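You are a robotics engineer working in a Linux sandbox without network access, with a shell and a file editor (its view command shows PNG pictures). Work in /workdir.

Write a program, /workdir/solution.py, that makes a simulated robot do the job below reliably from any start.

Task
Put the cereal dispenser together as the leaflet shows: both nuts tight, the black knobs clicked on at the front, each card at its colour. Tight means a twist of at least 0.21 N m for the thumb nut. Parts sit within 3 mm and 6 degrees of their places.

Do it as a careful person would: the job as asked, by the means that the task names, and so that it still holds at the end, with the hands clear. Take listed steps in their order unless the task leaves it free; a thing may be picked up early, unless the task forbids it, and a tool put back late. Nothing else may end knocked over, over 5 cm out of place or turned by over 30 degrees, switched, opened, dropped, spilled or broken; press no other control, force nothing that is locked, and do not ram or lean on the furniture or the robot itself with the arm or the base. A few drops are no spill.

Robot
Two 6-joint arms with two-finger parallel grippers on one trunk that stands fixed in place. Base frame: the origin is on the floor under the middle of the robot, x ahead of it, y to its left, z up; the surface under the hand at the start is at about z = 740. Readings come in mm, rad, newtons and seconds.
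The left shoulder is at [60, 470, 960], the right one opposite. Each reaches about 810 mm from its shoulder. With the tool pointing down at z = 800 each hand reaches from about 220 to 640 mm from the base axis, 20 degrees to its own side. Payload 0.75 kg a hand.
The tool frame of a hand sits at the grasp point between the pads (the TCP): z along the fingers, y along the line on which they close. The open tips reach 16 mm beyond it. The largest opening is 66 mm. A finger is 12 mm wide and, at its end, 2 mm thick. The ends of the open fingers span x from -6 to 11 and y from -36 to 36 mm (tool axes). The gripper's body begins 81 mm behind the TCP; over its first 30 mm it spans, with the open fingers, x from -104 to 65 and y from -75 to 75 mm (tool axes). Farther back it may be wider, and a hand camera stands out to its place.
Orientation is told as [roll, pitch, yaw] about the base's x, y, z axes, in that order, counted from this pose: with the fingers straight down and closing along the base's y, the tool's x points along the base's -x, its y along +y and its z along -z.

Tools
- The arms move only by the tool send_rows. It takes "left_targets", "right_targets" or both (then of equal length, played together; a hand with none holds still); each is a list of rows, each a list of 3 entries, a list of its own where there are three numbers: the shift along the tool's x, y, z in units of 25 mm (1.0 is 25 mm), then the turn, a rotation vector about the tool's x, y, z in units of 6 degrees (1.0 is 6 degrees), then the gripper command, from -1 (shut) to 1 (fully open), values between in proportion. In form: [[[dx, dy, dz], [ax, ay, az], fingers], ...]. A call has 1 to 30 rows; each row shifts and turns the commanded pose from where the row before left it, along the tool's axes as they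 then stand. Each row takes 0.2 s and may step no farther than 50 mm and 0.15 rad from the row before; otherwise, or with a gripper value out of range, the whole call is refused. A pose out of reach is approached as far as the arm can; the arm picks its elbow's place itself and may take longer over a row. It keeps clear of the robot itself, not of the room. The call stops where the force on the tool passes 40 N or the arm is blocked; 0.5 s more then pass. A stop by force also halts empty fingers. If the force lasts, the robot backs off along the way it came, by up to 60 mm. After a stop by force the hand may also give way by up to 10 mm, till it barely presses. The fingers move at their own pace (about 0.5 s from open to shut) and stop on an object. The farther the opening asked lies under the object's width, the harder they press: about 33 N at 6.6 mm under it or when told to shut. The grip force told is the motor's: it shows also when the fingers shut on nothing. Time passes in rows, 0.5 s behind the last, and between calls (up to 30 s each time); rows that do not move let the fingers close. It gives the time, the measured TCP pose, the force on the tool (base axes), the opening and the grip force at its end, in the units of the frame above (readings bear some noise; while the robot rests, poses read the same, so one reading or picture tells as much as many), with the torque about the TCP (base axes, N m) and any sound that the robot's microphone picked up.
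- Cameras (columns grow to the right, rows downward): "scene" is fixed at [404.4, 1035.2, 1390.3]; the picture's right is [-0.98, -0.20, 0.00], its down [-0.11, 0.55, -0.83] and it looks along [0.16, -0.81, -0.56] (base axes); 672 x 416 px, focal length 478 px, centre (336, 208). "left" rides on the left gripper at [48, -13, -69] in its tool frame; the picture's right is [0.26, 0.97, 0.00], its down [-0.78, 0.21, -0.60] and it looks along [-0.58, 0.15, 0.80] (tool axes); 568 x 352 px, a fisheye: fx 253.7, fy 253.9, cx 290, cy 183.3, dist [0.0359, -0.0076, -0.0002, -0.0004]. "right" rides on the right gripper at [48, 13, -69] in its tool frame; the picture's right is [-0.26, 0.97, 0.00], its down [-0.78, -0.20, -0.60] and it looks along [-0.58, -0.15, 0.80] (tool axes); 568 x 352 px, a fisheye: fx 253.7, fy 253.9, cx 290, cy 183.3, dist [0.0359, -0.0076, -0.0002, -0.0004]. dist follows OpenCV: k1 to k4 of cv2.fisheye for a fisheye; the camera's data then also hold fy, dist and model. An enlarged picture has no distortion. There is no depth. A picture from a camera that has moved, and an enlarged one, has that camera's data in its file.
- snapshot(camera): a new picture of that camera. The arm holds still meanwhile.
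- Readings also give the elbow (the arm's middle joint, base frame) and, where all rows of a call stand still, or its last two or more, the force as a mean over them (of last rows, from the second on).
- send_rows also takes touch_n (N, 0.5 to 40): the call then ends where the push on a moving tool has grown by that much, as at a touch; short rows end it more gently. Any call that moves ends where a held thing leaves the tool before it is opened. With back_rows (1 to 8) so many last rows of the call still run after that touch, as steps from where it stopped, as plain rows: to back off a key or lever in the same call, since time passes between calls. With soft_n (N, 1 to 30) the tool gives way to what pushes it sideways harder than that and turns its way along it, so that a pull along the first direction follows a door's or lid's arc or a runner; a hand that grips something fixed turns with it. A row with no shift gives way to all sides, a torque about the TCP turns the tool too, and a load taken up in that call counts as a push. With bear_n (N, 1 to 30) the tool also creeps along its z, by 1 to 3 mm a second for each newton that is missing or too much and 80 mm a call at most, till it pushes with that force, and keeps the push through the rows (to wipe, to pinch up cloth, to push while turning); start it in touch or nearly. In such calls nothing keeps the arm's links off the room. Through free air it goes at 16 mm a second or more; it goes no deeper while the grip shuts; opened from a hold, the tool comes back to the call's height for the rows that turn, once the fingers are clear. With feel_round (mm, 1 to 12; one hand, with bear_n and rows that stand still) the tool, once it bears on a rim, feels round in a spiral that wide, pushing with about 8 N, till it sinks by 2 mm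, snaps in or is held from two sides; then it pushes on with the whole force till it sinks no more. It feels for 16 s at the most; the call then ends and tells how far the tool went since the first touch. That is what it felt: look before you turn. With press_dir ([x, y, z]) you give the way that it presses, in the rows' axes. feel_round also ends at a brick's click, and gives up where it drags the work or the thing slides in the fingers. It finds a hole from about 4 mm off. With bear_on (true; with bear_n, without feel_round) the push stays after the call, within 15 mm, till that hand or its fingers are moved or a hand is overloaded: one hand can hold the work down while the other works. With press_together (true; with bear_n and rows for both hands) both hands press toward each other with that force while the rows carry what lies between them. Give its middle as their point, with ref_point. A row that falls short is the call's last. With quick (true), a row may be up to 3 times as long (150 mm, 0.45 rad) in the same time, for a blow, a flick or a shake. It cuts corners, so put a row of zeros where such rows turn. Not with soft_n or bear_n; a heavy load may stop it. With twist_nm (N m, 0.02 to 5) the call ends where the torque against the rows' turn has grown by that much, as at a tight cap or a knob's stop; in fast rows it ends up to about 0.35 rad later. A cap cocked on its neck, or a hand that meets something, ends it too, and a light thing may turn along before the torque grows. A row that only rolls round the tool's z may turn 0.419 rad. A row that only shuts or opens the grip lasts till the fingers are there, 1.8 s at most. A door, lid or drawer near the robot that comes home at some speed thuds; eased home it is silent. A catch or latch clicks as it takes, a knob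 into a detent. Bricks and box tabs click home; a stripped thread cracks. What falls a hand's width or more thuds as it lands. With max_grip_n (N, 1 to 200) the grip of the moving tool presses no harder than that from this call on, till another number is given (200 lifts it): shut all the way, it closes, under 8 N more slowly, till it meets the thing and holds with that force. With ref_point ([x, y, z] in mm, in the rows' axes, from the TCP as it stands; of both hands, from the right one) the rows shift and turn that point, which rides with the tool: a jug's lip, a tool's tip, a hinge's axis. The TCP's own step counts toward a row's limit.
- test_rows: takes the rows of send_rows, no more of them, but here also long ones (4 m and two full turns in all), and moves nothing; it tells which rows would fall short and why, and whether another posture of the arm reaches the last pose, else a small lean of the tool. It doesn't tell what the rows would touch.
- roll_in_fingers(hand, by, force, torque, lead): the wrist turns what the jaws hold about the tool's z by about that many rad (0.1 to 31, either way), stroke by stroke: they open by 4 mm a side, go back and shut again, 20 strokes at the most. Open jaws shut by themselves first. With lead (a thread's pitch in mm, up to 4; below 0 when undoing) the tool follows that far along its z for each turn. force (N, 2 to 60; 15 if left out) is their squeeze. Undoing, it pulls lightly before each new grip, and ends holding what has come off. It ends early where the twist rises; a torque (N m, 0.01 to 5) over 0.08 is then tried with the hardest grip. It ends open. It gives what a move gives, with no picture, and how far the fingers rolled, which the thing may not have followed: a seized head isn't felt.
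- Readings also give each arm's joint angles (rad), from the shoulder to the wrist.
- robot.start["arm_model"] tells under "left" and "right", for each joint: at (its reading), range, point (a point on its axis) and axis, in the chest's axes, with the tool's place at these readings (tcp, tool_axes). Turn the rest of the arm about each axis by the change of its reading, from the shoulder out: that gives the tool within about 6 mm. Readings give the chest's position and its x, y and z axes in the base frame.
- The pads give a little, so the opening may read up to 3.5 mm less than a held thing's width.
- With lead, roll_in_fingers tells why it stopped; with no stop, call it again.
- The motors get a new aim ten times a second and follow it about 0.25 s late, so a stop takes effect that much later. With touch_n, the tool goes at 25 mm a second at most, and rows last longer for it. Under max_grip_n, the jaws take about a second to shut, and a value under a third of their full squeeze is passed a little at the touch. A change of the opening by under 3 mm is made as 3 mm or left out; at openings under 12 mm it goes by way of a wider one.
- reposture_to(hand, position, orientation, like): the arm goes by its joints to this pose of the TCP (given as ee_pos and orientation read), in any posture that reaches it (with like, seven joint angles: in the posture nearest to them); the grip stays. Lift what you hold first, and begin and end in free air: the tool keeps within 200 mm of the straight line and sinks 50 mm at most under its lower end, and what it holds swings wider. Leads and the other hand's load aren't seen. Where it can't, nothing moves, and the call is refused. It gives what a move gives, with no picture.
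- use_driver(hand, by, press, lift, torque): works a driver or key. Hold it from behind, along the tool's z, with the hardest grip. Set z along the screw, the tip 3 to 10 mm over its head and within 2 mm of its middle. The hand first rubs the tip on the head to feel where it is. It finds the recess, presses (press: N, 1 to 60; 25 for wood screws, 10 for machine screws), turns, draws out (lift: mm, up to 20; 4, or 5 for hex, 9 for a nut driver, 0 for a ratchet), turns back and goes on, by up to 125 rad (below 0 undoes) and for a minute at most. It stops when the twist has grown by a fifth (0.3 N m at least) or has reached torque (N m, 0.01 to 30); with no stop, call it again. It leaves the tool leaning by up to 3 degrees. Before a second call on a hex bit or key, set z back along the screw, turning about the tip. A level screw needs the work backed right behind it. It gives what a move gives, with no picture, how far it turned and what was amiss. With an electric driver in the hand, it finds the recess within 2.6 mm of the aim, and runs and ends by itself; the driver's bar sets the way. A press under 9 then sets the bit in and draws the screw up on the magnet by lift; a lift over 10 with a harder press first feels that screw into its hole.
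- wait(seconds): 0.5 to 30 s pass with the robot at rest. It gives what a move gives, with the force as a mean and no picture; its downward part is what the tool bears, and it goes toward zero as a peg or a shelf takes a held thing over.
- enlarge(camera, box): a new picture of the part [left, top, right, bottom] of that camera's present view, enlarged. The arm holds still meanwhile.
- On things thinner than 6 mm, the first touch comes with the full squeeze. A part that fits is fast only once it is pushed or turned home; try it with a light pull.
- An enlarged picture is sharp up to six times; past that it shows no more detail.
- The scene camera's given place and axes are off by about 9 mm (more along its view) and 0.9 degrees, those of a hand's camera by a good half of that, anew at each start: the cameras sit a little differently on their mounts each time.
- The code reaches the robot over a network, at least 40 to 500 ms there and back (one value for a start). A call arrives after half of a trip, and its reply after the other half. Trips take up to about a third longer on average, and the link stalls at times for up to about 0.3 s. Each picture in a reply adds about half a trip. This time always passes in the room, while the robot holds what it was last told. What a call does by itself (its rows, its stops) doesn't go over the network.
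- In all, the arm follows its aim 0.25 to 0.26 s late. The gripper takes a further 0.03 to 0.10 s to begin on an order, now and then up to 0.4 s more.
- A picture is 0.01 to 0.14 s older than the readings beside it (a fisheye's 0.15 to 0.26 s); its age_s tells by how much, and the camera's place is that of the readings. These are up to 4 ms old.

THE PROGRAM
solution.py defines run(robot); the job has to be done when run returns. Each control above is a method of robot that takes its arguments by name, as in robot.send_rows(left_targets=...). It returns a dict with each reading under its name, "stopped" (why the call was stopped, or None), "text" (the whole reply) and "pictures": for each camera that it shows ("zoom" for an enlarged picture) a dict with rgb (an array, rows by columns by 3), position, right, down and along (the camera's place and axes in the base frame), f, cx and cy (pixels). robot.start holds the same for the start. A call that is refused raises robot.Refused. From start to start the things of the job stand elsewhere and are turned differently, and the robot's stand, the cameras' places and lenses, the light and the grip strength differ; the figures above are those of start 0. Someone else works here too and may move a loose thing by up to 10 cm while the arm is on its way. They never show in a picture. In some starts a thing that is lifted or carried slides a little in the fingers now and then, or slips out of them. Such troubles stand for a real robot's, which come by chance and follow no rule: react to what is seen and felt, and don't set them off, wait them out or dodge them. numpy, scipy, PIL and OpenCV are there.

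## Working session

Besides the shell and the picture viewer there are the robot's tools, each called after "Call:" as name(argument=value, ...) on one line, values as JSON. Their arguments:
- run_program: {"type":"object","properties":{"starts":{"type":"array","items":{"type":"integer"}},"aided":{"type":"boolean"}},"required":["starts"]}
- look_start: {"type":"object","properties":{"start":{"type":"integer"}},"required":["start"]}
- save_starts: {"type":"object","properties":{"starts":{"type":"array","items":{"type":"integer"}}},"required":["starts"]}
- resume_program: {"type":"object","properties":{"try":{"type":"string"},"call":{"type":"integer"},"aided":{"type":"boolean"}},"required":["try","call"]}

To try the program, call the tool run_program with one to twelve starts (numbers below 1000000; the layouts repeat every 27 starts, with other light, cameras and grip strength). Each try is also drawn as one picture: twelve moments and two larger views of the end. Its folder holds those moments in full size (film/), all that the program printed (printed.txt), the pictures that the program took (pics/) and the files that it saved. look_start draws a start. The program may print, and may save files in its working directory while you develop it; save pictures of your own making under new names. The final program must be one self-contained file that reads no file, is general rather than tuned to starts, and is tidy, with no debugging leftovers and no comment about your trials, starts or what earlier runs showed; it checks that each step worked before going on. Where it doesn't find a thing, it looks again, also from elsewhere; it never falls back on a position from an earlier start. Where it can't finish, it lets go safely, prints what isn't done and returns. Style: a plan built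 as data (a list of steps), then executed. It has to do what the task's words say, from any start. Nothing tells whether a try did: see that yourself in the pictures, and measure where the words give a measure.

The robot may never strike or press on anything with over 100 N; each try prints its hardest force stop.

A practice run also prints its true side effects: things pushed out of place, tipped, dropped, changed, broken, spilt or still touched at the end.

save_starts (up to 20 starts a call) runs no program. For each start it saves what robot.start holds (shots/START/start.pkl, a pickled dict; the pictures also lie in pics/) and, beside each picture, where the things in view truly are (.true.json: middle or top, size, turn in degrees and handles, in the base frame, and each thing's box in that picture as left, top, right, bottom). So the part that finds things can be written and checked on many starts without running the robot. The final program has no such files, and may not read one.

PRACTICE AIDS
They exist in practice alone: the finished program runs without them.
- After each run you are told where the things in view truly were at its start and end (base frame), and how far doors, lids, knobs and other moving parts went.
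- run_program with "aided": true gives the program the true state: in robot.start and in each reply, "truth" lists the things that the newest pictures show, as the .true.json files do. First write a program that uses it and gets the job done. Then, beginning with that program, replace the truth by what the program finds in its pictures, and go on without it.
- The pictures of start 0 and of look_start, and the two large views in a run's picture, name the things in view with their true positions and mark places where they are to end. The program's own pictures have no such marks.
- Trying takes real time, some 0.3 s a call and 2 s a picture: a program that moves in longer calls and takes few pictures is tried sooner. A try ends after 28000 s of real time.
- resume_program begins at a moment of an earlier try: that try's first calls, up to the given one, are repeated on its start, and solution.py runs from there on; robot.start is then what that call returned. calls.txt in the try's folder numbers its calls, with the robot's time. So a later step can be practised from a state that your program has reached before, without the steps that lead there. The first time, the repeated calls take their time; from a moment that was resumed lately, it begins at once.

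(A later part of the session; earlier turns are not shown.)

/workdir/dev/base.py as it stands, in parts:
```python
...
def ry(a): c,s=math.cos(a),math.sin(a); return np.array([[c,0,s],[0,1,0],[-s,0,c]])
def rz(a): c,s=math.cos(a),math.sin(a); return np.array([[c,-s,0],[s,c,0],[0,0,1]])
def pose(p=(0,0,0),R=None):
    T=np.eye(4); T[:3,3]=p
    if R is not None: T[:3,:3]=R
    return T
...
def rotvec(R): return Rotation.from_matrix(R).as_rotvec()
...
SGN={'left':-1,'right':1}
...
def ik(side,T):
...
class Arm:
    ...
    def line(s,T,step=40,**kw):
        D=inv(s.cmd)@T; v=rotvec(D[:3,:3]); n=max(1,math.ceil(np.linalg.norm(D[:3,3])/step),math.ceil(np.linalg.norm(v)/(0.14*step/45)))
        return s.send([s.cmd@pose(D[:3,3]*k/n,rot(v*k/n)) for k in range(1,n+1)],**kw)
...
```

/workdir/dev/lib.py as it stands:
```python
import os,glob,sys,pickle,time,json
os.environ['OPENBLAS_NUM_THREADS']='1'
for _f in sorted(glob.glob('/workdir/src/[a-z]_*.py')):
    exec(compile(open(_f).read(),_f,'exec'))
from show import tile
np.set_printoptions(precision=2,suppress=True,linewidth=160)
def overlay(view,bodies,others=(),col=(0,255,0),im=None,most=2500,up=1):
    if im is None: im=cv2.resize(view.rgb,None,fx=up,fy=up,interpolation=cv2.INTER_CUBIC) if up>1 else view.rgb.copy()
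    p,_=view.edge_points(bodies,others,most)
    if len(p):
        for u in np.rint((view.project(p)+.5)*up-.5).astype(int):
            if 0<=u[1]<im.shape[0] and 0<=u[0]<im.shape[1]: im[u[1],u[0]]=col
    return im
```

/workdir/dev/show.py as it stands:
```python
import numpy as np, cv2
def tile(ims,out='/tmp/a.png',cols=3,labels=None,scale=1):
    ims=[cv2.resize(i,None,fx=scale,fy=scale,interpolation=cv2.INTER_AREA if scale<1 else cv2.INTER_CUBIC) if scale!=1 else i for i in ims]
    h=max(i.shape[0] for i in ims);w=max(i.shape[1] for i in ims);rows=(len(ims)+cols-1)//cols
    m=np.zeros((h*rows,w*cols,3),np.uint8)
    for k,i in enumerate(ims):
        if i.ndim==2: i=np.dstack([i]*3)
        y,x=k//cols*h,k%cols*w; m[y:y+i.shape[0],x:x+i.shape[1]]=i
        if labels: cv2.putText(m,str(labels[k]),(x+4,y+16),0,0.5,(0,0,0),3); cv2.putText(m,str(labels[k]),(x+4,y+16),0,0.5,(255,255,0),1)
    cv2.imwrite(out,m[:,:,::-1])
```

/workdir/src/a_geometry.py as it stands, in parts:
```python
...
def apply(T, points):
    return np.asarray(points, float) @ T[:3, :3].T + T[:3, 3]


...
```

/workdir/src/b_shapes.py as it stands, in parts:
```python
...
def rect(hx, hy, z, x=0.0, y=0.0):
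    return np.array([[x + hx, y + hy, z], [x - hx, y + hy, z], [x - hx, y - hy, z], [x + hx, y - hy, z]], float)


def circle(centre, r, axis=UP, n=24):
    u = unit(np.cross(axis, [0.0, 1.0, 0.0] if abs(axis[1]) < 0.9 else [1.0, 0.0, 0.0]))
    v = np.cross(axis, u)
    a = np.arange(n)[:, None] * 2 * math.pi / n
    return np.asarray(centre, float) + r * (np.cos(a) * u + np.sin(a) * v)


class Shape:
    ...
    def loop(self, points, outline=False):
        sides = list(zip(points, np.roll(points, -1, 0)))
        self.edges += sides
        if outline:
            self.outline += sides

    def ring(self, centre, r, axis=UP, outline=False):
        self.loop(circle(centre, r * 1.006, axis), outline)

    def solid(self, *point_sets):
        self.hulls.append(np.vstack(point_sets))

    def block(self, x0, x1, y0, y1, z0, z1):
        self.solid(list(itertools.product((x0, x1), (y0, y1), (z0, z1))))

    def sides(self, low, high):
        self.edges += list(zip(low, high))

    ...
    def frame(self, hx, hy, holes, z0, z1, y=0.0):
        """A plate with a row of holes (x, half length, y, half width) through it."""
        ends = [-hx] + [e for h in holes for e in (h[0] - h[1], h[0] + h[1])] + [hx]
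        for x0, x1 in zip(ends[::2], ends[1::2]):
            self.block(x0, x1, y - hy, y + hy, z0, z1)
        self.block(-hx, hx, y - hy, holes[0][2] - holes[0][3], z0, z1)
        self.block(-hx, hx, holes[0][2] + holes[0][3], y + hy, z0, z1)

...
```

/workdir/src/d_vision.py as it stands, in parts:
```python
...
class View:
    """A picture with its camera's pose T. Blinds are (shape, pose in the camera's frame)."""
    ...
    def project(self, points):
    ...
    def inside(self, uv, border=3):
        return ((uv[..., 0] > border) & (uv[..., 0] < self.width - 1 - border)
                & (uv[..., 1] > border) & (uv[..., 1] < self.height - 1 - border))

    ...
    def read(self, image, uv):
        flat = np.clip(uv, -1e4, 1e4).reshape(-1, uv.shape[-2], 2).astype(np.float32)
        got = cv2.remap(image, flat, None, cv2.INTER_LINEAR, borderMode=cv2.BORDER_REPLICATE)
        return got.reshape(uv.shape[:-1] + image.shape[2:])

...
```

```bash
cd /workdir/dev && cat > hy.py <<'E'
from lib import *
import base
im=np.full((900,1500,3),255,np.uint8)
for si,s in enumerate((12,16,25)):
    L=pickle.load(open(f'/workdir/runs/009_start{s}/log.pkl','rb'))
    for l in L:
        if l['tag']!='step' : print(s,l['tag'],np.round((l['aim']-l['q'])*1000,1),l['F'],l['M'],round(l['t'],1)) if s==12 or l['tag']=='swing' else 0
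    S=[l for l in L if l['tag']=='step']; n=len(S)//2
    for h,P in enumerate((S[:n],S[n:])):
        A=np.array([l['aim'] for l in P]);Q=np.array([l['q'] for l in P]); Q=Q-A[0];A=A-A[0]
        for j in range(6):
            pts=np.c_[j*250+125+A[:,j]*1700,h*450+225-Q[:,j]*3400].astype(np.int32)
            cv2.polylines(im,[pts],False,[(255,0,0),(0,150,0),(0,0,255)][si],1)
            for p in pts: cv2.circle(im,tuple(map(int,p)),2,[(255,0,0),(0,150,0),(0,0,255)][si],-1)
        print(s,'lag at ends',np.round((A-Q)[[11,33,-1]]*1000,1).tolist())
tile([im],'/tmp/a.png',1)
E
python hy.py; tail -c 1500 ../runs/009_start12/printed.txt
```

```text
12 arrive [  2.6   1.9  11.1   5.5 -20.3  -7.2] [-11.2 -12.2  -1.5] [-0.25  0.24 -0.01] 5.0
12 wait [  2.6  -0.1  11.1   4.5 -15.3  -3.2] [-10.4 -12.   -0.8] [-0.36  0.22 -0.02] 6.1
12 wait [  2.6  -0.1  11.1   4.5 -15.3  -3.2] [-10.4 -11.7  -0.8] [-0.36  0.21 -0.02] 7.2
12 wait [ 1.6  7.9 -2.9  7.5  1.7 -0.2] [-11.9 -14.2  -3.5] [ 0.25 -0.31  0.07] 50.4
12 wait [ 1.6  7.9 -2.9  7.5  1.7 -0.2] [-10.4 -13.5  -3. ] [ 0.23 -0.29  0.05] 52.0
12 arrive [-14.2 -17.2  12.1   3.  -15.6  -5.4] [ 6.8  8.4 -0.1] [-0.25  0.23 -0.16] 54.2
12 wait [ -9.2 -12.2   4.1   5.   -6.6  -5.4] [ 7.4  8.5 -1. ] [-0.25  0.24 -0.19] 55.3
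12 wait [ -9.2 -12.2   4.1   5.   -6.6  -5.4] [8.7 9.  0. ] [-0.2   0.26 -0.2 ] 56.4
12 wait [-0.2 15.8 -8.9  1.   1.4 -6.4] [-7.1 -6.9 -3.5] [ 0.25 -0.26  0.17] 99.3
12 wait [-0.2 15.8 -8.9  1.   1.4 -6.4] [-8.  -7.2 -2.9] [ 0.26 -0.27  0.17] 100.9
12 repost [  2.9  -4.9 -16.7   3.    7.2  -6.1] [-13.7 -15.   -3.6] [ 0.23 -0.33 -0.01] 103.2
12 wait [  0.9  -4.9 -14.7   3.    5.2  -6.1] [-11.3 -14.4  -3.2] [ 0.21 -0.31 -0.01] 104.8
12 swing [  2.9  -6.9 -10.7   2.    2.2   6.9] [-12.6 -16.   -4.4] [ 0.26 -0.33  0.  ] 106.2
12 wait [  2.9  -6.9 -10.7   2.    2.2   6.9] [-13.1 -16.   -4.1] [ 0.24 -0.33  0.02] 107.8
12 swing [ -2.1 -49.9   6.3  -4.   -8.8  -0.1] [15.3 16.2  1.3] [-0.21  0.34 -0.06] 109.8
12 wait [ -2.1 -49.9   6.3  -4.   -8.8  -0.1] [15.9 16.   1.2] [-0.22  0.37 -0.08] 111.4
12 swing [  2.9  -7.9 -10.7   1.    4.2   9.9] [-13.  -15.7  -3.7] [ 0.23 -0.28  0.07] 113.5
12 wait [ 2.9 -7.9 -9.7  1.   2.2  9.9] [ -9.5 -11.6  -2. ] [ 0.18 -0.2   0.03] 115.1
12 lag at ends [[-0.4, 3.9, 0.1, 12.5, -1.3, -5.2], [-6.4, -38.1, 15.1, 1.5, -13.3, -10.2], [1.6, 7.9, -2.9, 7.5, 1.7, 1.8]]
12 lag at ends [[-2.2, 14.8, -11.9, 13.0, 10.4, -14.4], [-6.2, -14.2, 8.1, -0.0, -4.6, -10.4], [-0.2, 15.8, -8.9, 3.0, 1.4, -6.4]]
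16 swing [  0.9  -4.9 -17.7   4.    6.2   2.9] [-12.7 -17.4  -4.1] [ 0.18 -0.27  0.01] 103.1
16 swing [ -4.1 -51.9  11.3  -2.  -10.8  -7.1] [14.5 16.3  2.1] [-0.16  0.27 -0.06] 106.7
16 swing [  0.9  -7.9 -12.7   6.    4.2   4.9] [-12.8 -14.7  -3.4] [ 0.17 -0.23  0.03] 110.3
16 lag at ends [[3.6, 5.9, 0.1, 3.5, -3.3, 6.8], [-4.4, -28.1, 5.1, -0.5, 0.7, -6.2], [1.6, 8.9, -7.9, 5.5, 4.7, 6.8]]
16 lag at ends [[3.8, 14.8, -11.9, 1.0, 5.4, 2.6], [-8.2, -7.2, 8.1, -0.0, -4.6, -12.4], [1.8, 10.8, -6.9, -1.0, 1.4, -0.4]]
25 swing [  2.9  -4.9 -17.7   6.    9.2   4.9] [-12.9 -15.8  -3.9] [ 0.19 -0.27  0.04] 121.1
25 swing [ -4.1 -49.9   4.3  -1.   -1.8  -5.1] [15.4 17.4  1.3] [-0.16  0.25 -0.06] 125.0
25 swing [ 2.9 -7.9 -5.7  8.  -2.8  2.9] [-12.7 -16.6  -4.2] [ 0.19 -0.25  0.01] 129.0
25 lag at ends [[1.6, 10.9, -4.9, 7.5, 1.7, 4.8], [-2.4, -30.1, 8.1, -5.5, -8.3, -1.2], [3.6, 12.9, -9.9, 3.5, 1.7, -0.2]]
25 lag at ends [[3.8, 17.8, -13.9, -2.0, 12.4, 2.6], [-1.2, -9.2, 8.1, -21.0, -0.6, 8.6], [4.8, 17.8, -8.9, -10.0, 1.4, 7.6]]
time: 103.2
left_ee_pos: [300.2, 470.5, 1044.5]
left_orientation: [-0.021, 0.015, -0.002]
left_ft_force: [10.4, -0.5, 4.3]
left_torque: [0.06, 0.33, 0.0]
left_gripper_width: 66.0
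left_grasp_force: 0.1
left_joint angles: [-0.019, -0.38, 0.0, 2.005, 0.019, 1.534, -0.023]
left_elbow: [4.0, 469.0, 1260.8]
right_ee_pos: [399.7, -93.4, 943.2]
right_orientation: [-0.004, 0.014, 0.791]
right_ft_force: [-1
```

View /tmp/a.png

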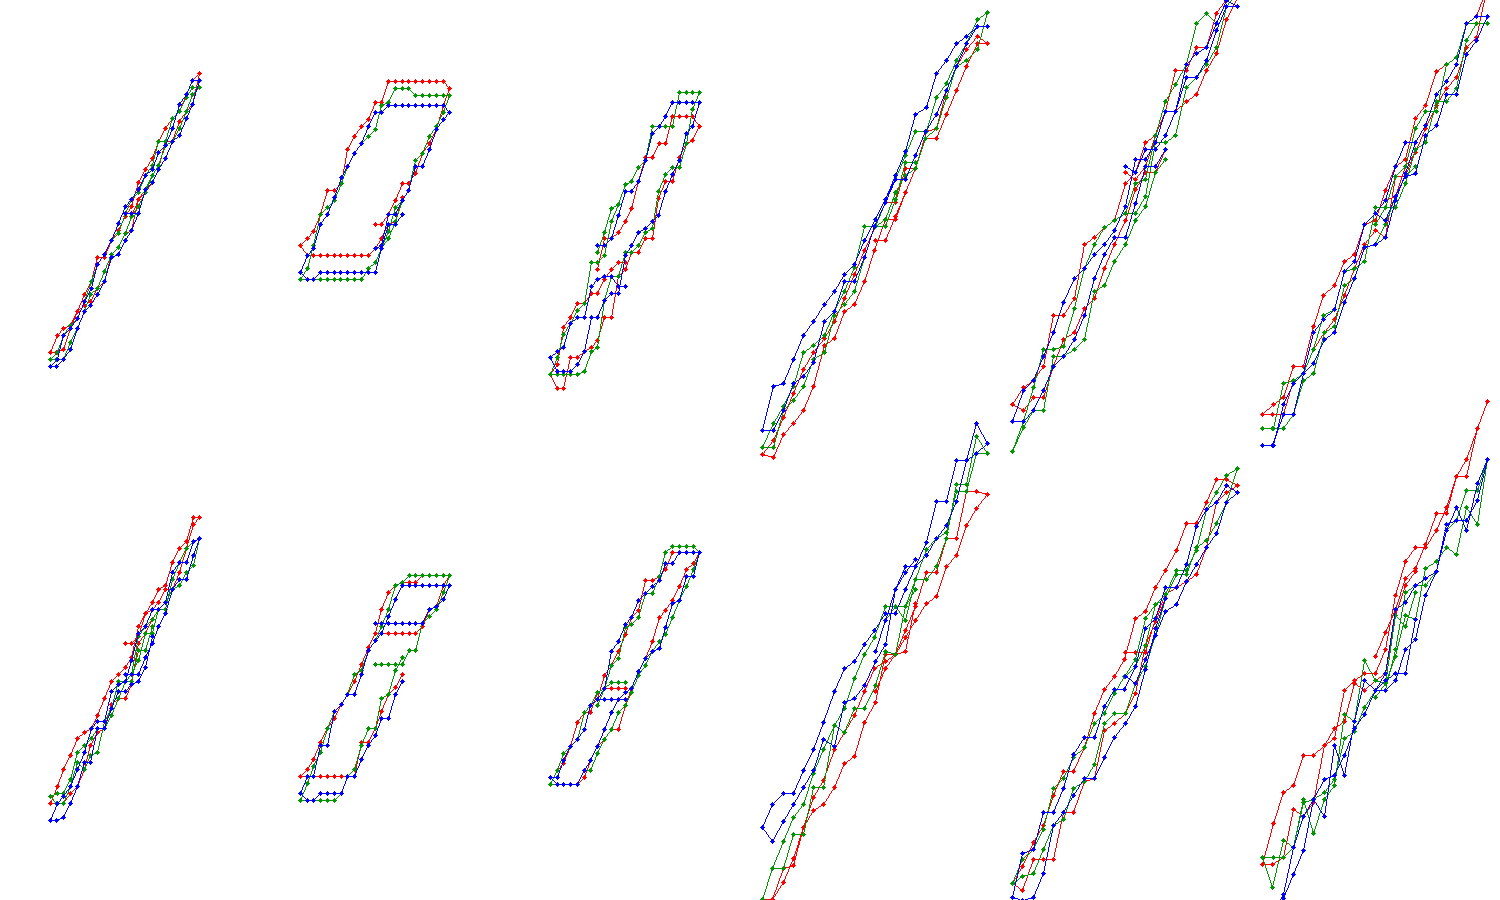

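```bash
cd /workdir/dev && cat > hy2.py <<'E'
from lib import *
import base
L=pickle.load(open(f'/workdir/runs/009_start16/log.pkl','rb'))
S=[l for l in L][3:52]
for l in S:
    print(l['tag'][0],np.round((l['aim']-S[0]['aim'])[0]*1000),np.round((l['q']-S[0]['q'])*1000).astype(int),np.round((base.ik('right',l['T'])-l['q'])*1000,1),(l['T']-l['cmd'])[:3,3].round(1),l['F'])
E
python hy2.py
```

```text
s 0.0 [0 0 0 0 0 0] [-0.4 -2.6  2.3 -1.6 -1.9  1.4] [-1.  -4.   2.4] [-10.8 -13.3  -1.3]
s 4.0 [ 5  4 -6  2  0  5] [-1.  -1.2  2.1  0.2 -1.2 -0.3] [ 0.2 -2.9  2.5] [-11.1 -13.7  -4. ]
s 8.0 [  6   9 -11  10   5   5] [ 0.6 -1.2  1.4  0.4 -0.   1.8] [ 0.7 -2.8  2.5] [-11.4 -15.4  -3.5]
s 12.0 [ 13  16 -21  15  21  12] [-0.2 -1.8  1.9 -0.4 -3.1 -0.2] [ 0.2 -2.3  2.9] [-12.8 -14.6  -4.5]
s 16.0 [ 17  18 -23  17  21  22] [-0.1 -2.9  3.9 -0.3 -2.4  2.2] [ 0.8 -2.7  3.3] [-4.5 -5.9 -0.3]
s 20.0 [ 20  21 -23  26  23  24] [ 0.6 -2.1  2.9  0.2 -2.9  1.2] [ 0.5 -2.3  2.5] [-12.  -13.8  -3.3]
s 24.0 [ 26  30 -35  29  37  36] [-1.3 -1.6  1.5  1.4 -1.6  0.5] [ 1.  -2.1  2.5] [-10.8 -14.7  -2.7]
s 28.0 [ 27  32 -37  38  40  36] [ 0.4 -2.3  3.  -0.2 -2.1  1.3] [ 1.2 -2.4  2.8] [ -8.3 -11.6  -1.6]
s 32.0 [ 31  37 -41  47  44  40] [-0.4 -1.5  1.7  0.4 -0.5  0.1] [ 1.3 -2.   2.4] [-11.6 -15.2  -2.5]
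s 36.0 [ 36  40 -44  49  49  54] [ 0.4 -2.8  2.4 -1.1 -2.6 -0.1] [ 1.5 -1.9  3. ] [ -9.6 -13.4  -3.3]
s 40.0 [ 41  44 -51  52  61  59] [-0.  -1.5  2.5 -1.1 -1.5  0.4] [ 1.3 -2.6  3.1] [-10.4 -15.2  -3.6]
s 44.0 [ 43  49 -56  63  66  59] [-0.5 -0.9  1.3 -1.3 -1.1  0.6] [ 2.  -2.2  3. ] [-11.8 -15.1  -3.9]
s 40.0 [ 43  49 -56  61  63  59] [-0.5 -1.4  2.6  0.3 -2.9  0.3] [-0.2 -0.1  2.1] [-1.5 -0.9  1.9]
s 36.0 [ 40  49 -56  54  56  59] [-0.3 -0.5  1.  -0.6 -1.3  0.3] [0.3 1.  1.3] [2.4 3.2 2.9]
s 32.0 [ 36  49 -56  49  59  49] [ 0.8 -1.   1.2  0.2  0.9  0.6] [-1.2  0.5  0.6] [-6.5 -7.2 -3.1]
s 28.0 [ 34  49 -56  42  56  47] [-0.3 -0.6  0.8 -0.3 -0.2  0.3] [-1.   1.2 -0.4] [-2.5 -2.4  0.3]
s 24.0 [ 27  49 -55  38  44  33] [ 1.  -0.9  3.9 -0.6 -2.2  0.1] [ 0.4  1.9 -2.2] [ 8.5 10.3  3.8]
s 20.0 [ 27  51 -49  28  38  33] [ 0.3 -2.3  0.8 -0.7  1.2  0.1] [-0.6  2.  -4.3] [ 7.8 10.6  2.7]
s 16.0 [ 20  51 -48  28  33  28] [ 0.8 -2.1  2.6 -0.7  0.3  0.5] [-0.4  2.1 -6. ] [ 8.8 11.4  2.4]
s 12.0 [ 17  51 -34  21  23  17] [-0.1 -2.9  3.7 -0.1 -3.2  0.2] [ -1.4   0.9 -10.9] [11.9 13.5  0.8]
s 8.0 [ 12  47 -27  14  10  14] [ 0.7 -2.1  3.1 -0.7 -2.   1.1] [ -0.8   1.  -12. ] [14.1 15.5  0.7]
s 4.0 [ 10  46 -27   7   9   5] [-0.4 -2.3  3.7 -0.4 -2.   1. ] [ -1.2   1.1 -12.5] [13.  14.9  1.4]
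s 0.0 [  6  39 -20   0   0   5] [ 1.  -3.9  5.  -1.  -3.4 -0.2] [ -1.5   1.3 -11.4] [12.9 15.4  0.7]
s -4.0 [  0  37 -20   0  -2 -11] [-0.2 -1.7  3.1 -1.  -0.7  2.5] [ -1.    1.  -11.8] [13.4 15.7  0.6]
s -8.0 [ -2  35 -18 -12  -4 -13] [ 0.5 -1.1  3.2 -2.1 -1.1  1.5] [ -1.2   0.9 -12.6] [12.3 13.3  0.6]
s -12.0 [ -6  32 -14 -19  -9 -14] [ 0.6 -2.7  4.2 -0.4 -3.2  1.4] [ -1.3   1.  -12.6] [11.8 13.5  0.5]
s -16.0 [ -9  28 -13 -25 -16 -25] [-0.9 -1.8  4.  -0.7 -3.1  1.2] [ -0.4   1.6 -12. ] [13.1 15.1  0.5]
s -20.0 [-14  23  -2 -32 -28 -27] [-0.3 -2.   0.8  1.3  0.2  0.7] [ -0.7   1.3 -12.6] [13.5 15.9  0.6]
s -24.0 [-20  18   3 -35 -39 -37] [ 0.2 -3.1  4.5  0.3 -1.8  0.1] [ -0.3   1.2 -12.9] [12.9 15.   0.7]
s -28.0 [-25  16   5 -37 -40 -44] [-0.  -1.4  3.2  1.  -2.5  0.5] [ -0.5   1.3 -13.8] [ 7.1  7.4 -2.3]
s -32.0 [-27  14   5 -47 -40 -46] [-0.2 -2.2  2.2  1.2 -1.  -0.3] [ -0.7   1.3 -13. ] [ 9.7 11.6 -0.5]
s -36.0 [-30   5  12 -53 -51 -47] [ 0.3 -0.1  0.7  0.2  1.3  0.1] [ -0.9   1.9 -11.9] [13.5 15.   0. ]
s -40.0 [-35  -2  22 -58 -61 -60] [ 0.8 -1.7  3.7 -1.5 -3.   3.1] [ -1.1   1.3 -12.2] [ 7.   7.8 -3.3]
s -44.0 [-37  -5  27 -65 -70 -60] [-0.9 -2.   3.9  0.7 -2.2  1.7] [ -1.3   1.6 -12.9] [14.3 14.7  1.1]
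s -40.0 [-37  -5  27 -65 -63 -60] [-1.  -1.7  3.8  1.7 -2.4  0.7] [  0.1  -1.3 -12.2] [ 0.6  0.3 -5.2]
s -36.0 [-37  -5  27 -54 -58 -60] [ 1.2 -1.7  3.6 -1.4 -0.8  1.6] [ -0.2  -2.5 -11.4] [-2.3 -3.4 -4.4]
s -32.0 [-32  -5  27 -51 -58 -56] [-0.6 -1.5  2.8  0.5  0.1 -1.1] [  0.4  -2.7 -10.3] [-1.2 -0.5 -3.9]
s -28.0 [-28  -5  17 -47 -42 -46] [ 0.4 -2.3  4.3 -0.8 -3.   0.2] [ 0.5 -2.8 -6.6] [-7.9 -7.7 -5.6]
s -24.0 [-23  -5  17 -39 -42 -44] [-1.2 -2.2  3.5  1.2 -2.  -0. ] [ 0.3 -2.3 -5.6] [-3.9 -4.1 -2.3]
s -20.0 [-18  -5  17 -37 -40 -32] [-0.7 -2.6  4.   1.5 -3.6  1.6] [ 0.3 -2.2 -4.6] [-3.9 -4.8 -2.4]
s -16.0 [-16  -5  17 -26 -37 -30] [ 0.2 -1.6  1.5 -0.5 -1.   1.1] [ 0.2 -2.4 -3.5] [ -8.  -10.1  -3.8]
s -12.0 [-11  -5   7 -23 -23 -18] [ 0.4 -2.8  3.6  0.6 -2.7 -1.5] [-0.  -2.3  0.2] [-10.8 -12.5  -3.5]
s -8.0 [ -6  -5   5 -19 -21 -16] [ 0.5 -2.   2.7 -0.9 -0.6  1.6] [ 0.2 -2.2  1.6] [-11.3 -12.1  -2.9]
s -4.0 [ -4  -2   1  -9 -14  -7] [ 1.  -2.5  3.8 -1.4 -2.2 -0.1] [ 0.2 -2.4  2. ] [-11.6 -13.4  -2.9]
s 0.0 [ 0  0  0  0 -9 -6] [-0.3 -1.3  2.3 -1.4 -1.2  2.6] [ 0.  -2.7  1.9] [-10.2 -14.1  -3.6]
s 4.0 [ 5  4 -6  0 -2  0] [-0.1 -1.2  1.5 -0.6  0.5  1.4] [ 0.4 -2.8  2.7] [-8.4 -9.8 -1.8]
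s 8.0 [ 8  7 -7  8  2  8] [-0.5 -0.3  0.4  1.  -0.9  2. ] [ 0.6 -2.7  2.2] [-8.4 -9.3 -2.5]
s 12.0 [ 12  12 -14  19  12  14] [ 1.2 -2.5  2.6 -1.9 -1.4  1.3] [-0.6 -2.2  3. ] [-12.2 -14.1  -4. ]
s 16.0 [ 17  18 -20  19  16  17] [-0.3 -2.   2.9  0.4 -0.3  0.3] [ 0.5 -2.4  2.3] [-11.5 -13.2  -3.4]
```

```bash
cd /workdir/dev && cat > rect.py <<'E'
from lib import *
ims=[];lab=[]
xs=np.arange(1100,100,-3.);ys=np.arange(950,-950,-3.)
for s in (0,1,3,4,6,7,10,11,15,17,20,22,26,29,34):
    st=pickle.load(open(f'/workdir/shots/{s}/start.pkl','rb')); v=View(st['pictures']['scene'])
    Y,X=np.meshgrid(ys,xs); uv=v.project(np.stack([X,Y,0*X+740],-1)); im=v.read(v.rgb,uv)*v.inside(uv)[...,None]
    im=np.ascontiguousarray(im.astype(np.uint8))
    for x in range(200,1100,200): im[int((1100-x)/3),::4]=(255,0,0)
    for y in range(-800,900,200): im[::4,int((950-y)/3)]=(255,0,0)
    ims.append(im); lab.append(f'{s} {v.T[:3,3].round()}')
tile(ims,'/tmp/a.png',3,lab)
E
python rect.py
```

```text
(no output)
```

View /tmp/a.png

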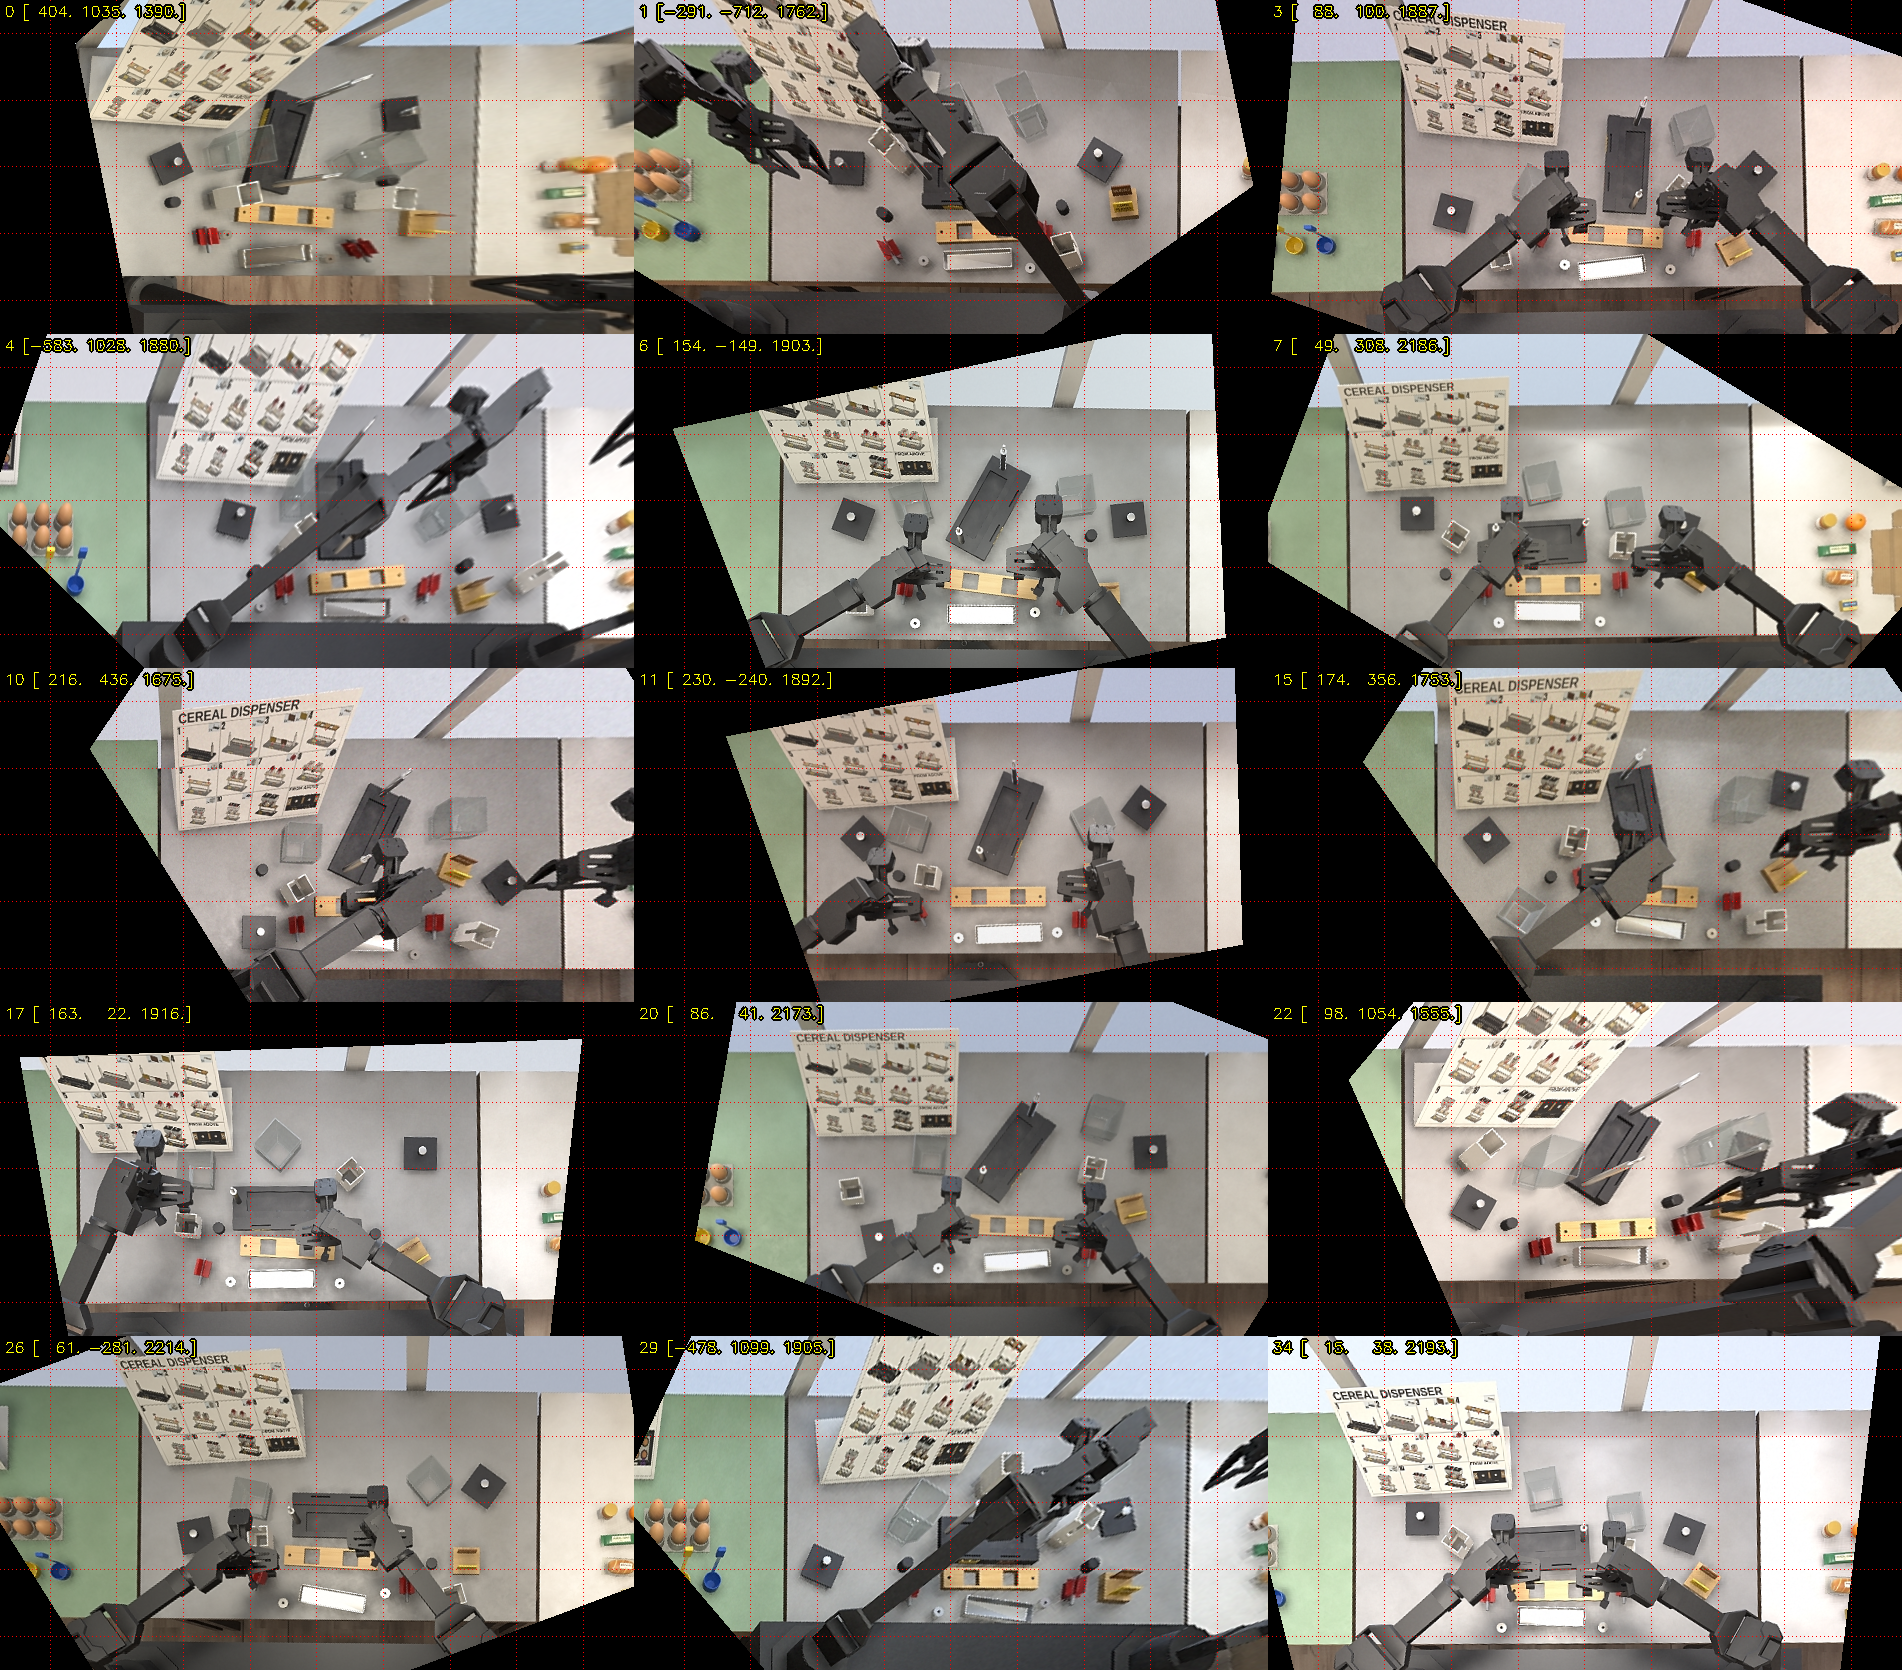

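```bash
cd /workdir && cat > src/c_parts.py <<'E'
# ------------------------------------------------------------------------------------------------
# The kit. Each part's frame lies under its middle as it rests on the table; -y is its front.
# ------------------------------------------------------------------------------------------------

STATION, POST, AXIS = 58.0, 125.0, 20.0     # the stand's two stations and posts, and their y
POST_TOP, STUD_TOP = 107.0, 132.5
BRIDGE_TOP = POST_TOP + 12
CHUTE_FOOT = BRIDGE_TOP - 24
SHAFT_Z = CHUTE_FOOT + 55
HOPPER_FOOT = CHUTE_FOOT + 84 - 10
FORWARD = np.array([0.0, 1.0, 0.0])


def stand_shape():
    s = Shape()
    s.loop(rect(143, 65, 0))
    s.loop(rect(143, 17.5, 18, 0, -47.5))
    s.line((-143, 65, 12), (143, 65, 12))
    s.loop(rect(101, 29, 12, 0, AXIS), True)
    s.loop(rect(101, 29, 6, 0, AXIS))
    s.outline += list(zip(rect(143, 65, 12), np.roll(rect(143, 65, 12), -1, 0)))
    s.block(-143, 143, -65, 65, 0, 6)
    s.frame(143, 65, [(0, 101, AXIS, 29)], 0, 12)
    s.block(-143, 143, -65, -30, 0, 18)
    for k in (-1, 1):
        s.line((k * 143, -30, 12), (k * 143, 65, 12))
        s.line((k * 143, 65, 0), (k * 143, 65, 12))
        s.line((k * 143, -65, 0), (k * 143, -65, 18))
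        s.loop(rect(28.6, 2.5, 18, k * STATION, -50))
        s.loop(np.array([(k * STATION + x, -65.2, z) for x, z in ((-28, 3), (28, 3), (28, 15), (-28, 15))]))
        for r, low, high in ((9, 12, POST_TOP), (4, POST_TOP, STUD_TOP)):
            s.rod((k * POST, AXIS, low), (k * POST, AXIS, high), r)
            s.ring((k * POST, AXIS, high), r if r > 4 else 3.4)
        s.ring((k * POST, AXIS, 12), 9)
    return s


def pan_shape():
    s = Shape()
    s.loop(rect(99.5, 27.5, 18), True)
    s.loop(rect(100, 28, 1.5))
    s.loop(rect(97.3, 25.3, 2.8))
    s.frame(100, 28, [(0, 98.5, 0, 26.5)], 0.5, 17.6)
    return s


def bridge_shape():
    s = Shape()
    for half, x in (((141, 29.5), 0), ((23, 23), -STATION), ((23, 23), STATION)):
        low, high = rect(*half, 0, x), rect(*half, 12, x)
        s.loop(high, True)
        s.loop(low)
        s.sides(low, high)
    for k in (-1, 1):
        s.ring((k * POST, 0, 12), 4.6)
    s.frame(141, 29.5, [(k * STATION, 23, 0, 23) for k in (-1, 1)], 0, 12)
    return s


def box_shape(hx, hy, height):
    s = Shape()
    low, high = rect(hx, hy, 0), rect(hx, hy, height)
    s.loop(high, True)
    s.loop(low)
    s.sides(low, high)
    s.solid(low, high)
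    return s


def full_rack_shape():
    s = box_shape(40, 42, 16)
    for k in (-1, 1):
        low, high = rect(28, 2, 16, 0, k * 24), rect(28, 2, 47, 0, k * 24)
        s.loop(high, True)
        s.loop(low)
        s.sides(low, high)
        s.solid(low, high)
    return s


def nut_shape():
    s = Shape()
    for r, low, high in ((8.3, 0, 5), (14.2, 5, 15)):
        s.rod((0, 0, low), (0, 0, high), r)
        s.ring((0, 0, low), r)
    s.ring((0, 0, 15), 14.2, outline=True)
    s.ring((0, 0, 15), 4.1, outline=True)
    return s


def chute_shape():
    s = Shape()
    for k in (-1, 1):
        for r in (29, 26):
            top = [((k * r, -r, 84), (k * r, r, 84))] + [((m * 5.5, k * r, 84), (m * r, k * r, 84)) for m in (-1, 1)]
            s.edges += top + [((m * 5.5, k * r, 84), (m * 5.5, k * r, 50)) for m in (-1, 1)]
            s.outline += top
            s.line((-5.5, k * r, 50), (5.5, k * r, 50))
        s.block(k * 26, k * 29, -29, 29, 24, 84)
        s.block(-29, 29, k * 26, k * 29, 24, 50)
        for m in (-1, 1):
            s.block(m * 5.5, m * 29, k * 26, k * 29, 24, 84)
            s.line((m * 5.5, k * 26, 84), (m * 5.5, k * 29, 84))
    s.loop(rect(28.8, 28.8, 24))
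    s.loop(rect(29, 29, 27.8))
    s.loop(rect(20.2, 20.2, 0))
    s.sides(rect(29, 29, 24), rect(29, 29, 84))
    s.solid(rect(20.2, 20.2, 0), rect(22.5, 22.5, 12), rect(22.5, 22.5, 24))
    s.block(-29, 29, -29, 29, 24, 28)
    return s


def wheel_shape():
    s = Shape()
    for a, b in ((-40.5, -14.5), (33.2, 40.5)):
        s.rod((0, a, 20), (0, b, 20), 5)
    for y in (-40.5, 40.5):
        s.ring((0, y, 20), 4.6, FORWARD)
    for k in range(6):
        T = pose((0, 0, 20), ry(k * math.pi / 3))
        faces = [apply(T, [(5, -14.5, t), (22.4, -14.5, t), (22.4, 33.2, t), (5, 33.2, t)]) for t in (-1.3, 1.3)]
        for face in faces:
            s.sides(face[:-1], face[1:])
        s.solid(*faces, apply(T, [(0, -14.5, 0), (0, 33.2, 0)]))
    for k in (-1, 1):
        corners = [(k * 5, -14.5, 20), (k * 22.4, -14.5, 20), (k * 22.4, 33.2, 20), (k * 5, 33.2, 20)]
        s.outline += list(zip(corners, corners[1:]))
        s.outline += [((k * 5, -40, 20), (k * 5, -14.5, 20)), ((k * 11.2, -14.5, 39), (k * 11.2, 33.2, 39))]
    return s


def knob_shape():
    s = Shape()
    s.rod((0, 0, 0), (0, 0, 20.5), 16.2)
    s.ring((0, 0, 20.5), 16.2, outline=True)
    s.ring((0, 0, 0), 16.2)
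    s.ring((0, 0, 22), 14.9)
    return s


def hopper_shape():
    s = Shape(clear=True)
    for half, z, outline in ((48, 98, True), (45, 98, True), (32.4, 0, True), (26.3, 10, True), (29.3, 10, False)):
        s.loop(rect(half, half, z), outline)
    s.sides(rect(47.2, 47.2, 45), rect(47.2, 47.2, 98))
    s.sides(rect(29.2, 29.2, 11.3), rect(47.2, 47.2, 45))
    s.sides(rect(31.6, 31.6, 0), rect(31.6, 31.6, 11.3))
    s.frame(48, 48, [(0, 45, 0, 45)], 45, 98)
    s.solid(rect(32.4, 32.4, 0), rect(32.4, 32.4, 12), rect(48, 48, 45))
    return s


def lid_shape():
    s = Shape()
    s.loop(rect(50, 50, 10.9), True)
    s.loop(rect(50, 50, 7.7))
    s.loop(rect(43.5, 43.5, 0))
    s.block(-50, 50, -50, 50, 7.7, 10.9)
    s.block(-43.5, 43.5, -43.5, 43.5, 0, 7.7)
    for r, low, high in ((7.9, 10.9, 18.7), (11.8, 18.7, 31.6)):
        s.rod((0, 0, low), (0, 0, high), r)
        s.ring((0, 0, low), r)
    s.ring((0, 0, 31.6), 11.8, outline=True)
    return s


def leaflet_shape():
    s = Shape()
    low, high = [(-213, 0, 2), (213, 0, 2)], [(213, 172, 245), (-213, 172, 245)]
    s.loop(np.array(low + high, float))
    s.outline += [(low[0], low[1]), (high[0], high[1])]
    s.solid(low, high, [(213, 230, 0), (-213, 230, 0)])
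    return s


def table_shape():
    s = Shape(clear=True)
    s.loop(rect(605, 350, 0), True)
    s.block(-605, 605, -350, 350, -30, 0)
    return s


@dataclass(eq=False)
class Kind:
    name: str
    shape: Shape
    period: float       # the turn about its upright after which it looks the same; 0 if it is round
    count: int


STAND = Kind("stand", stand_shape(), 2 * math.pi, 1)
BRIDGE = Kind("bridge", bridge_shape(), math.pi, 1)
PAN = Kind("pan", pan_shape(), math.pi, 1)
FULL_RACK = Kind("rack", full_rack_shape(), math.pi, 1)
RACK = Kind("rack", box_shape(40, 42, 16), math.pi, 1)
CARD = Kind("card", box_shape(28, 2, 42), 2 * math.pi, 2)
NUT = Kind("nut", nut_shape(), 0, 2)
CHUTE = Kind("chute", chute_shape(), math.pi, 2)
WHEEL = Kind("wheel", wheel_shape(), 2 * math.pi, 2)
KNOB = Kind("knob", knob_shape(), 0, 2)
HOPPER = Kind("hopper", hopper_shape(), math.pi / 2, 2)
LID = Kind("lid", lid_shape(), math.pi / 2, 2)
LEAFLET = Kind("leaflet", leaflet_shape(), 2 * math.pi, 1)
DESK = Kind("table", table_shape(), math.pi, 1)
E
cd dev && cat > fkfit.py <<'E'
from lib import *
import base
from scipy.optimize import least_squares
D=[]
for run in('005_start2','005_start12','007_start12','008_start14','008_start8'):
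    L=pickle.load(open(f'/workdir/runs/{run}/log.pkl','rb')); L=L[0] if isinstance(L,tuple) else L
    D+=[(l['side'],l['q'],l['T']) for l in L if 'dist' in l['pic']]
def fk(side,q,p):
    s=base.SGN[side]; R=rz(s*q[0]); e=np.array([p[0],-s*p[1],p[2]])+R@ry(q[1])@[p[3],0,p[4]]
    R=R@ry(q[1]+q[2]); w=e+R[:,2]*p[5]; R=R@rz(s*q[3])@ry(q[4])@rz(s*q[5]); return pose(w+R@[p[7],0,p[6]],R)
r=least_squares(lambda p:np.concatenate([(fk(s,q,p)-T)[:3,3] for s,q,T in D]),[60,470,960,60,300,300,199.7,0],loss='soft_l1')
print(r.x,r.fun.std(),len(D)); print(np.mean([rotvec(T[:3,:3].T@fk(s,q,r.x)[:3,:3]) for s,q,T in D],0)*1000)
st=pickle.load(open('/workdir/shots/3/start.pkl','rb')); print(st['arm_model']['right']); print([k for k in st])
E
python fkfit.py
```

```text
[ 59.98 470.01 960.    59.57 299.98 300.03 199.73  -0.1 ] 0.274223542040353 162
[-0.09  0.9   0.09]
{'at': [0.72134, 0.18675, 0.0, 1.5303, -0.00175, 1.43658, 0.71873], 'range': [[-3.05433, 3.05433], [-1.81514, 1.22173], [0.0, 0.0], [0.03491, 3.10669], [-3.05433, 3.05433], [-1.8326, 2.19911], [-3.05433, 3.05433]], 'point': [[60.0, -470.0, -48.1], [60.0, -470.0, 0.0], [60.0, -470.0, 0.0], [145.8, -394.6, 283.7], [294.3, -263.9, 254.6], [368.6, -198.5, 240.0], [367.8, -199.5, 135.3]], 'axis': [[0.0, 0.0, 1.0], [-0.6604, 0.7509, 0.0], [0.0, 0.0, 0.0], [-0.6604, 0.7509, 0.0], [0.7429, 0.6534, -0.1457], [-0.6606, 0.7507, -0.0018], [-0.0079, -0.0093, -0.9999]], 'slides': [False, False, False, False, False, False, False], 'tcp': [367.1, -200.4, 40.3], 'tool_axes': [[-1.0, -0.0021, 0.0072], [-0.0022, 1.0, -0.0093], [-0.0071, -0.0093, -0.9999]]}
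['stopped', 'text', 'time', 'left_ee_pos', 'left_orientation', 'left_ft_force', 'left_torque', 'left_gripper_width', 'left_grasp_force', 'left_joint angles', 'left_elbow', 'right_ee_pos', 'right_orientation', 'right_ft_force', 'right_torque', 'right_gripper_width', 'right_grasp_force', 'right_joint angles', 'right_elbow', 'chest position', 'chest axes', 'pictures', 'arm_model']
```

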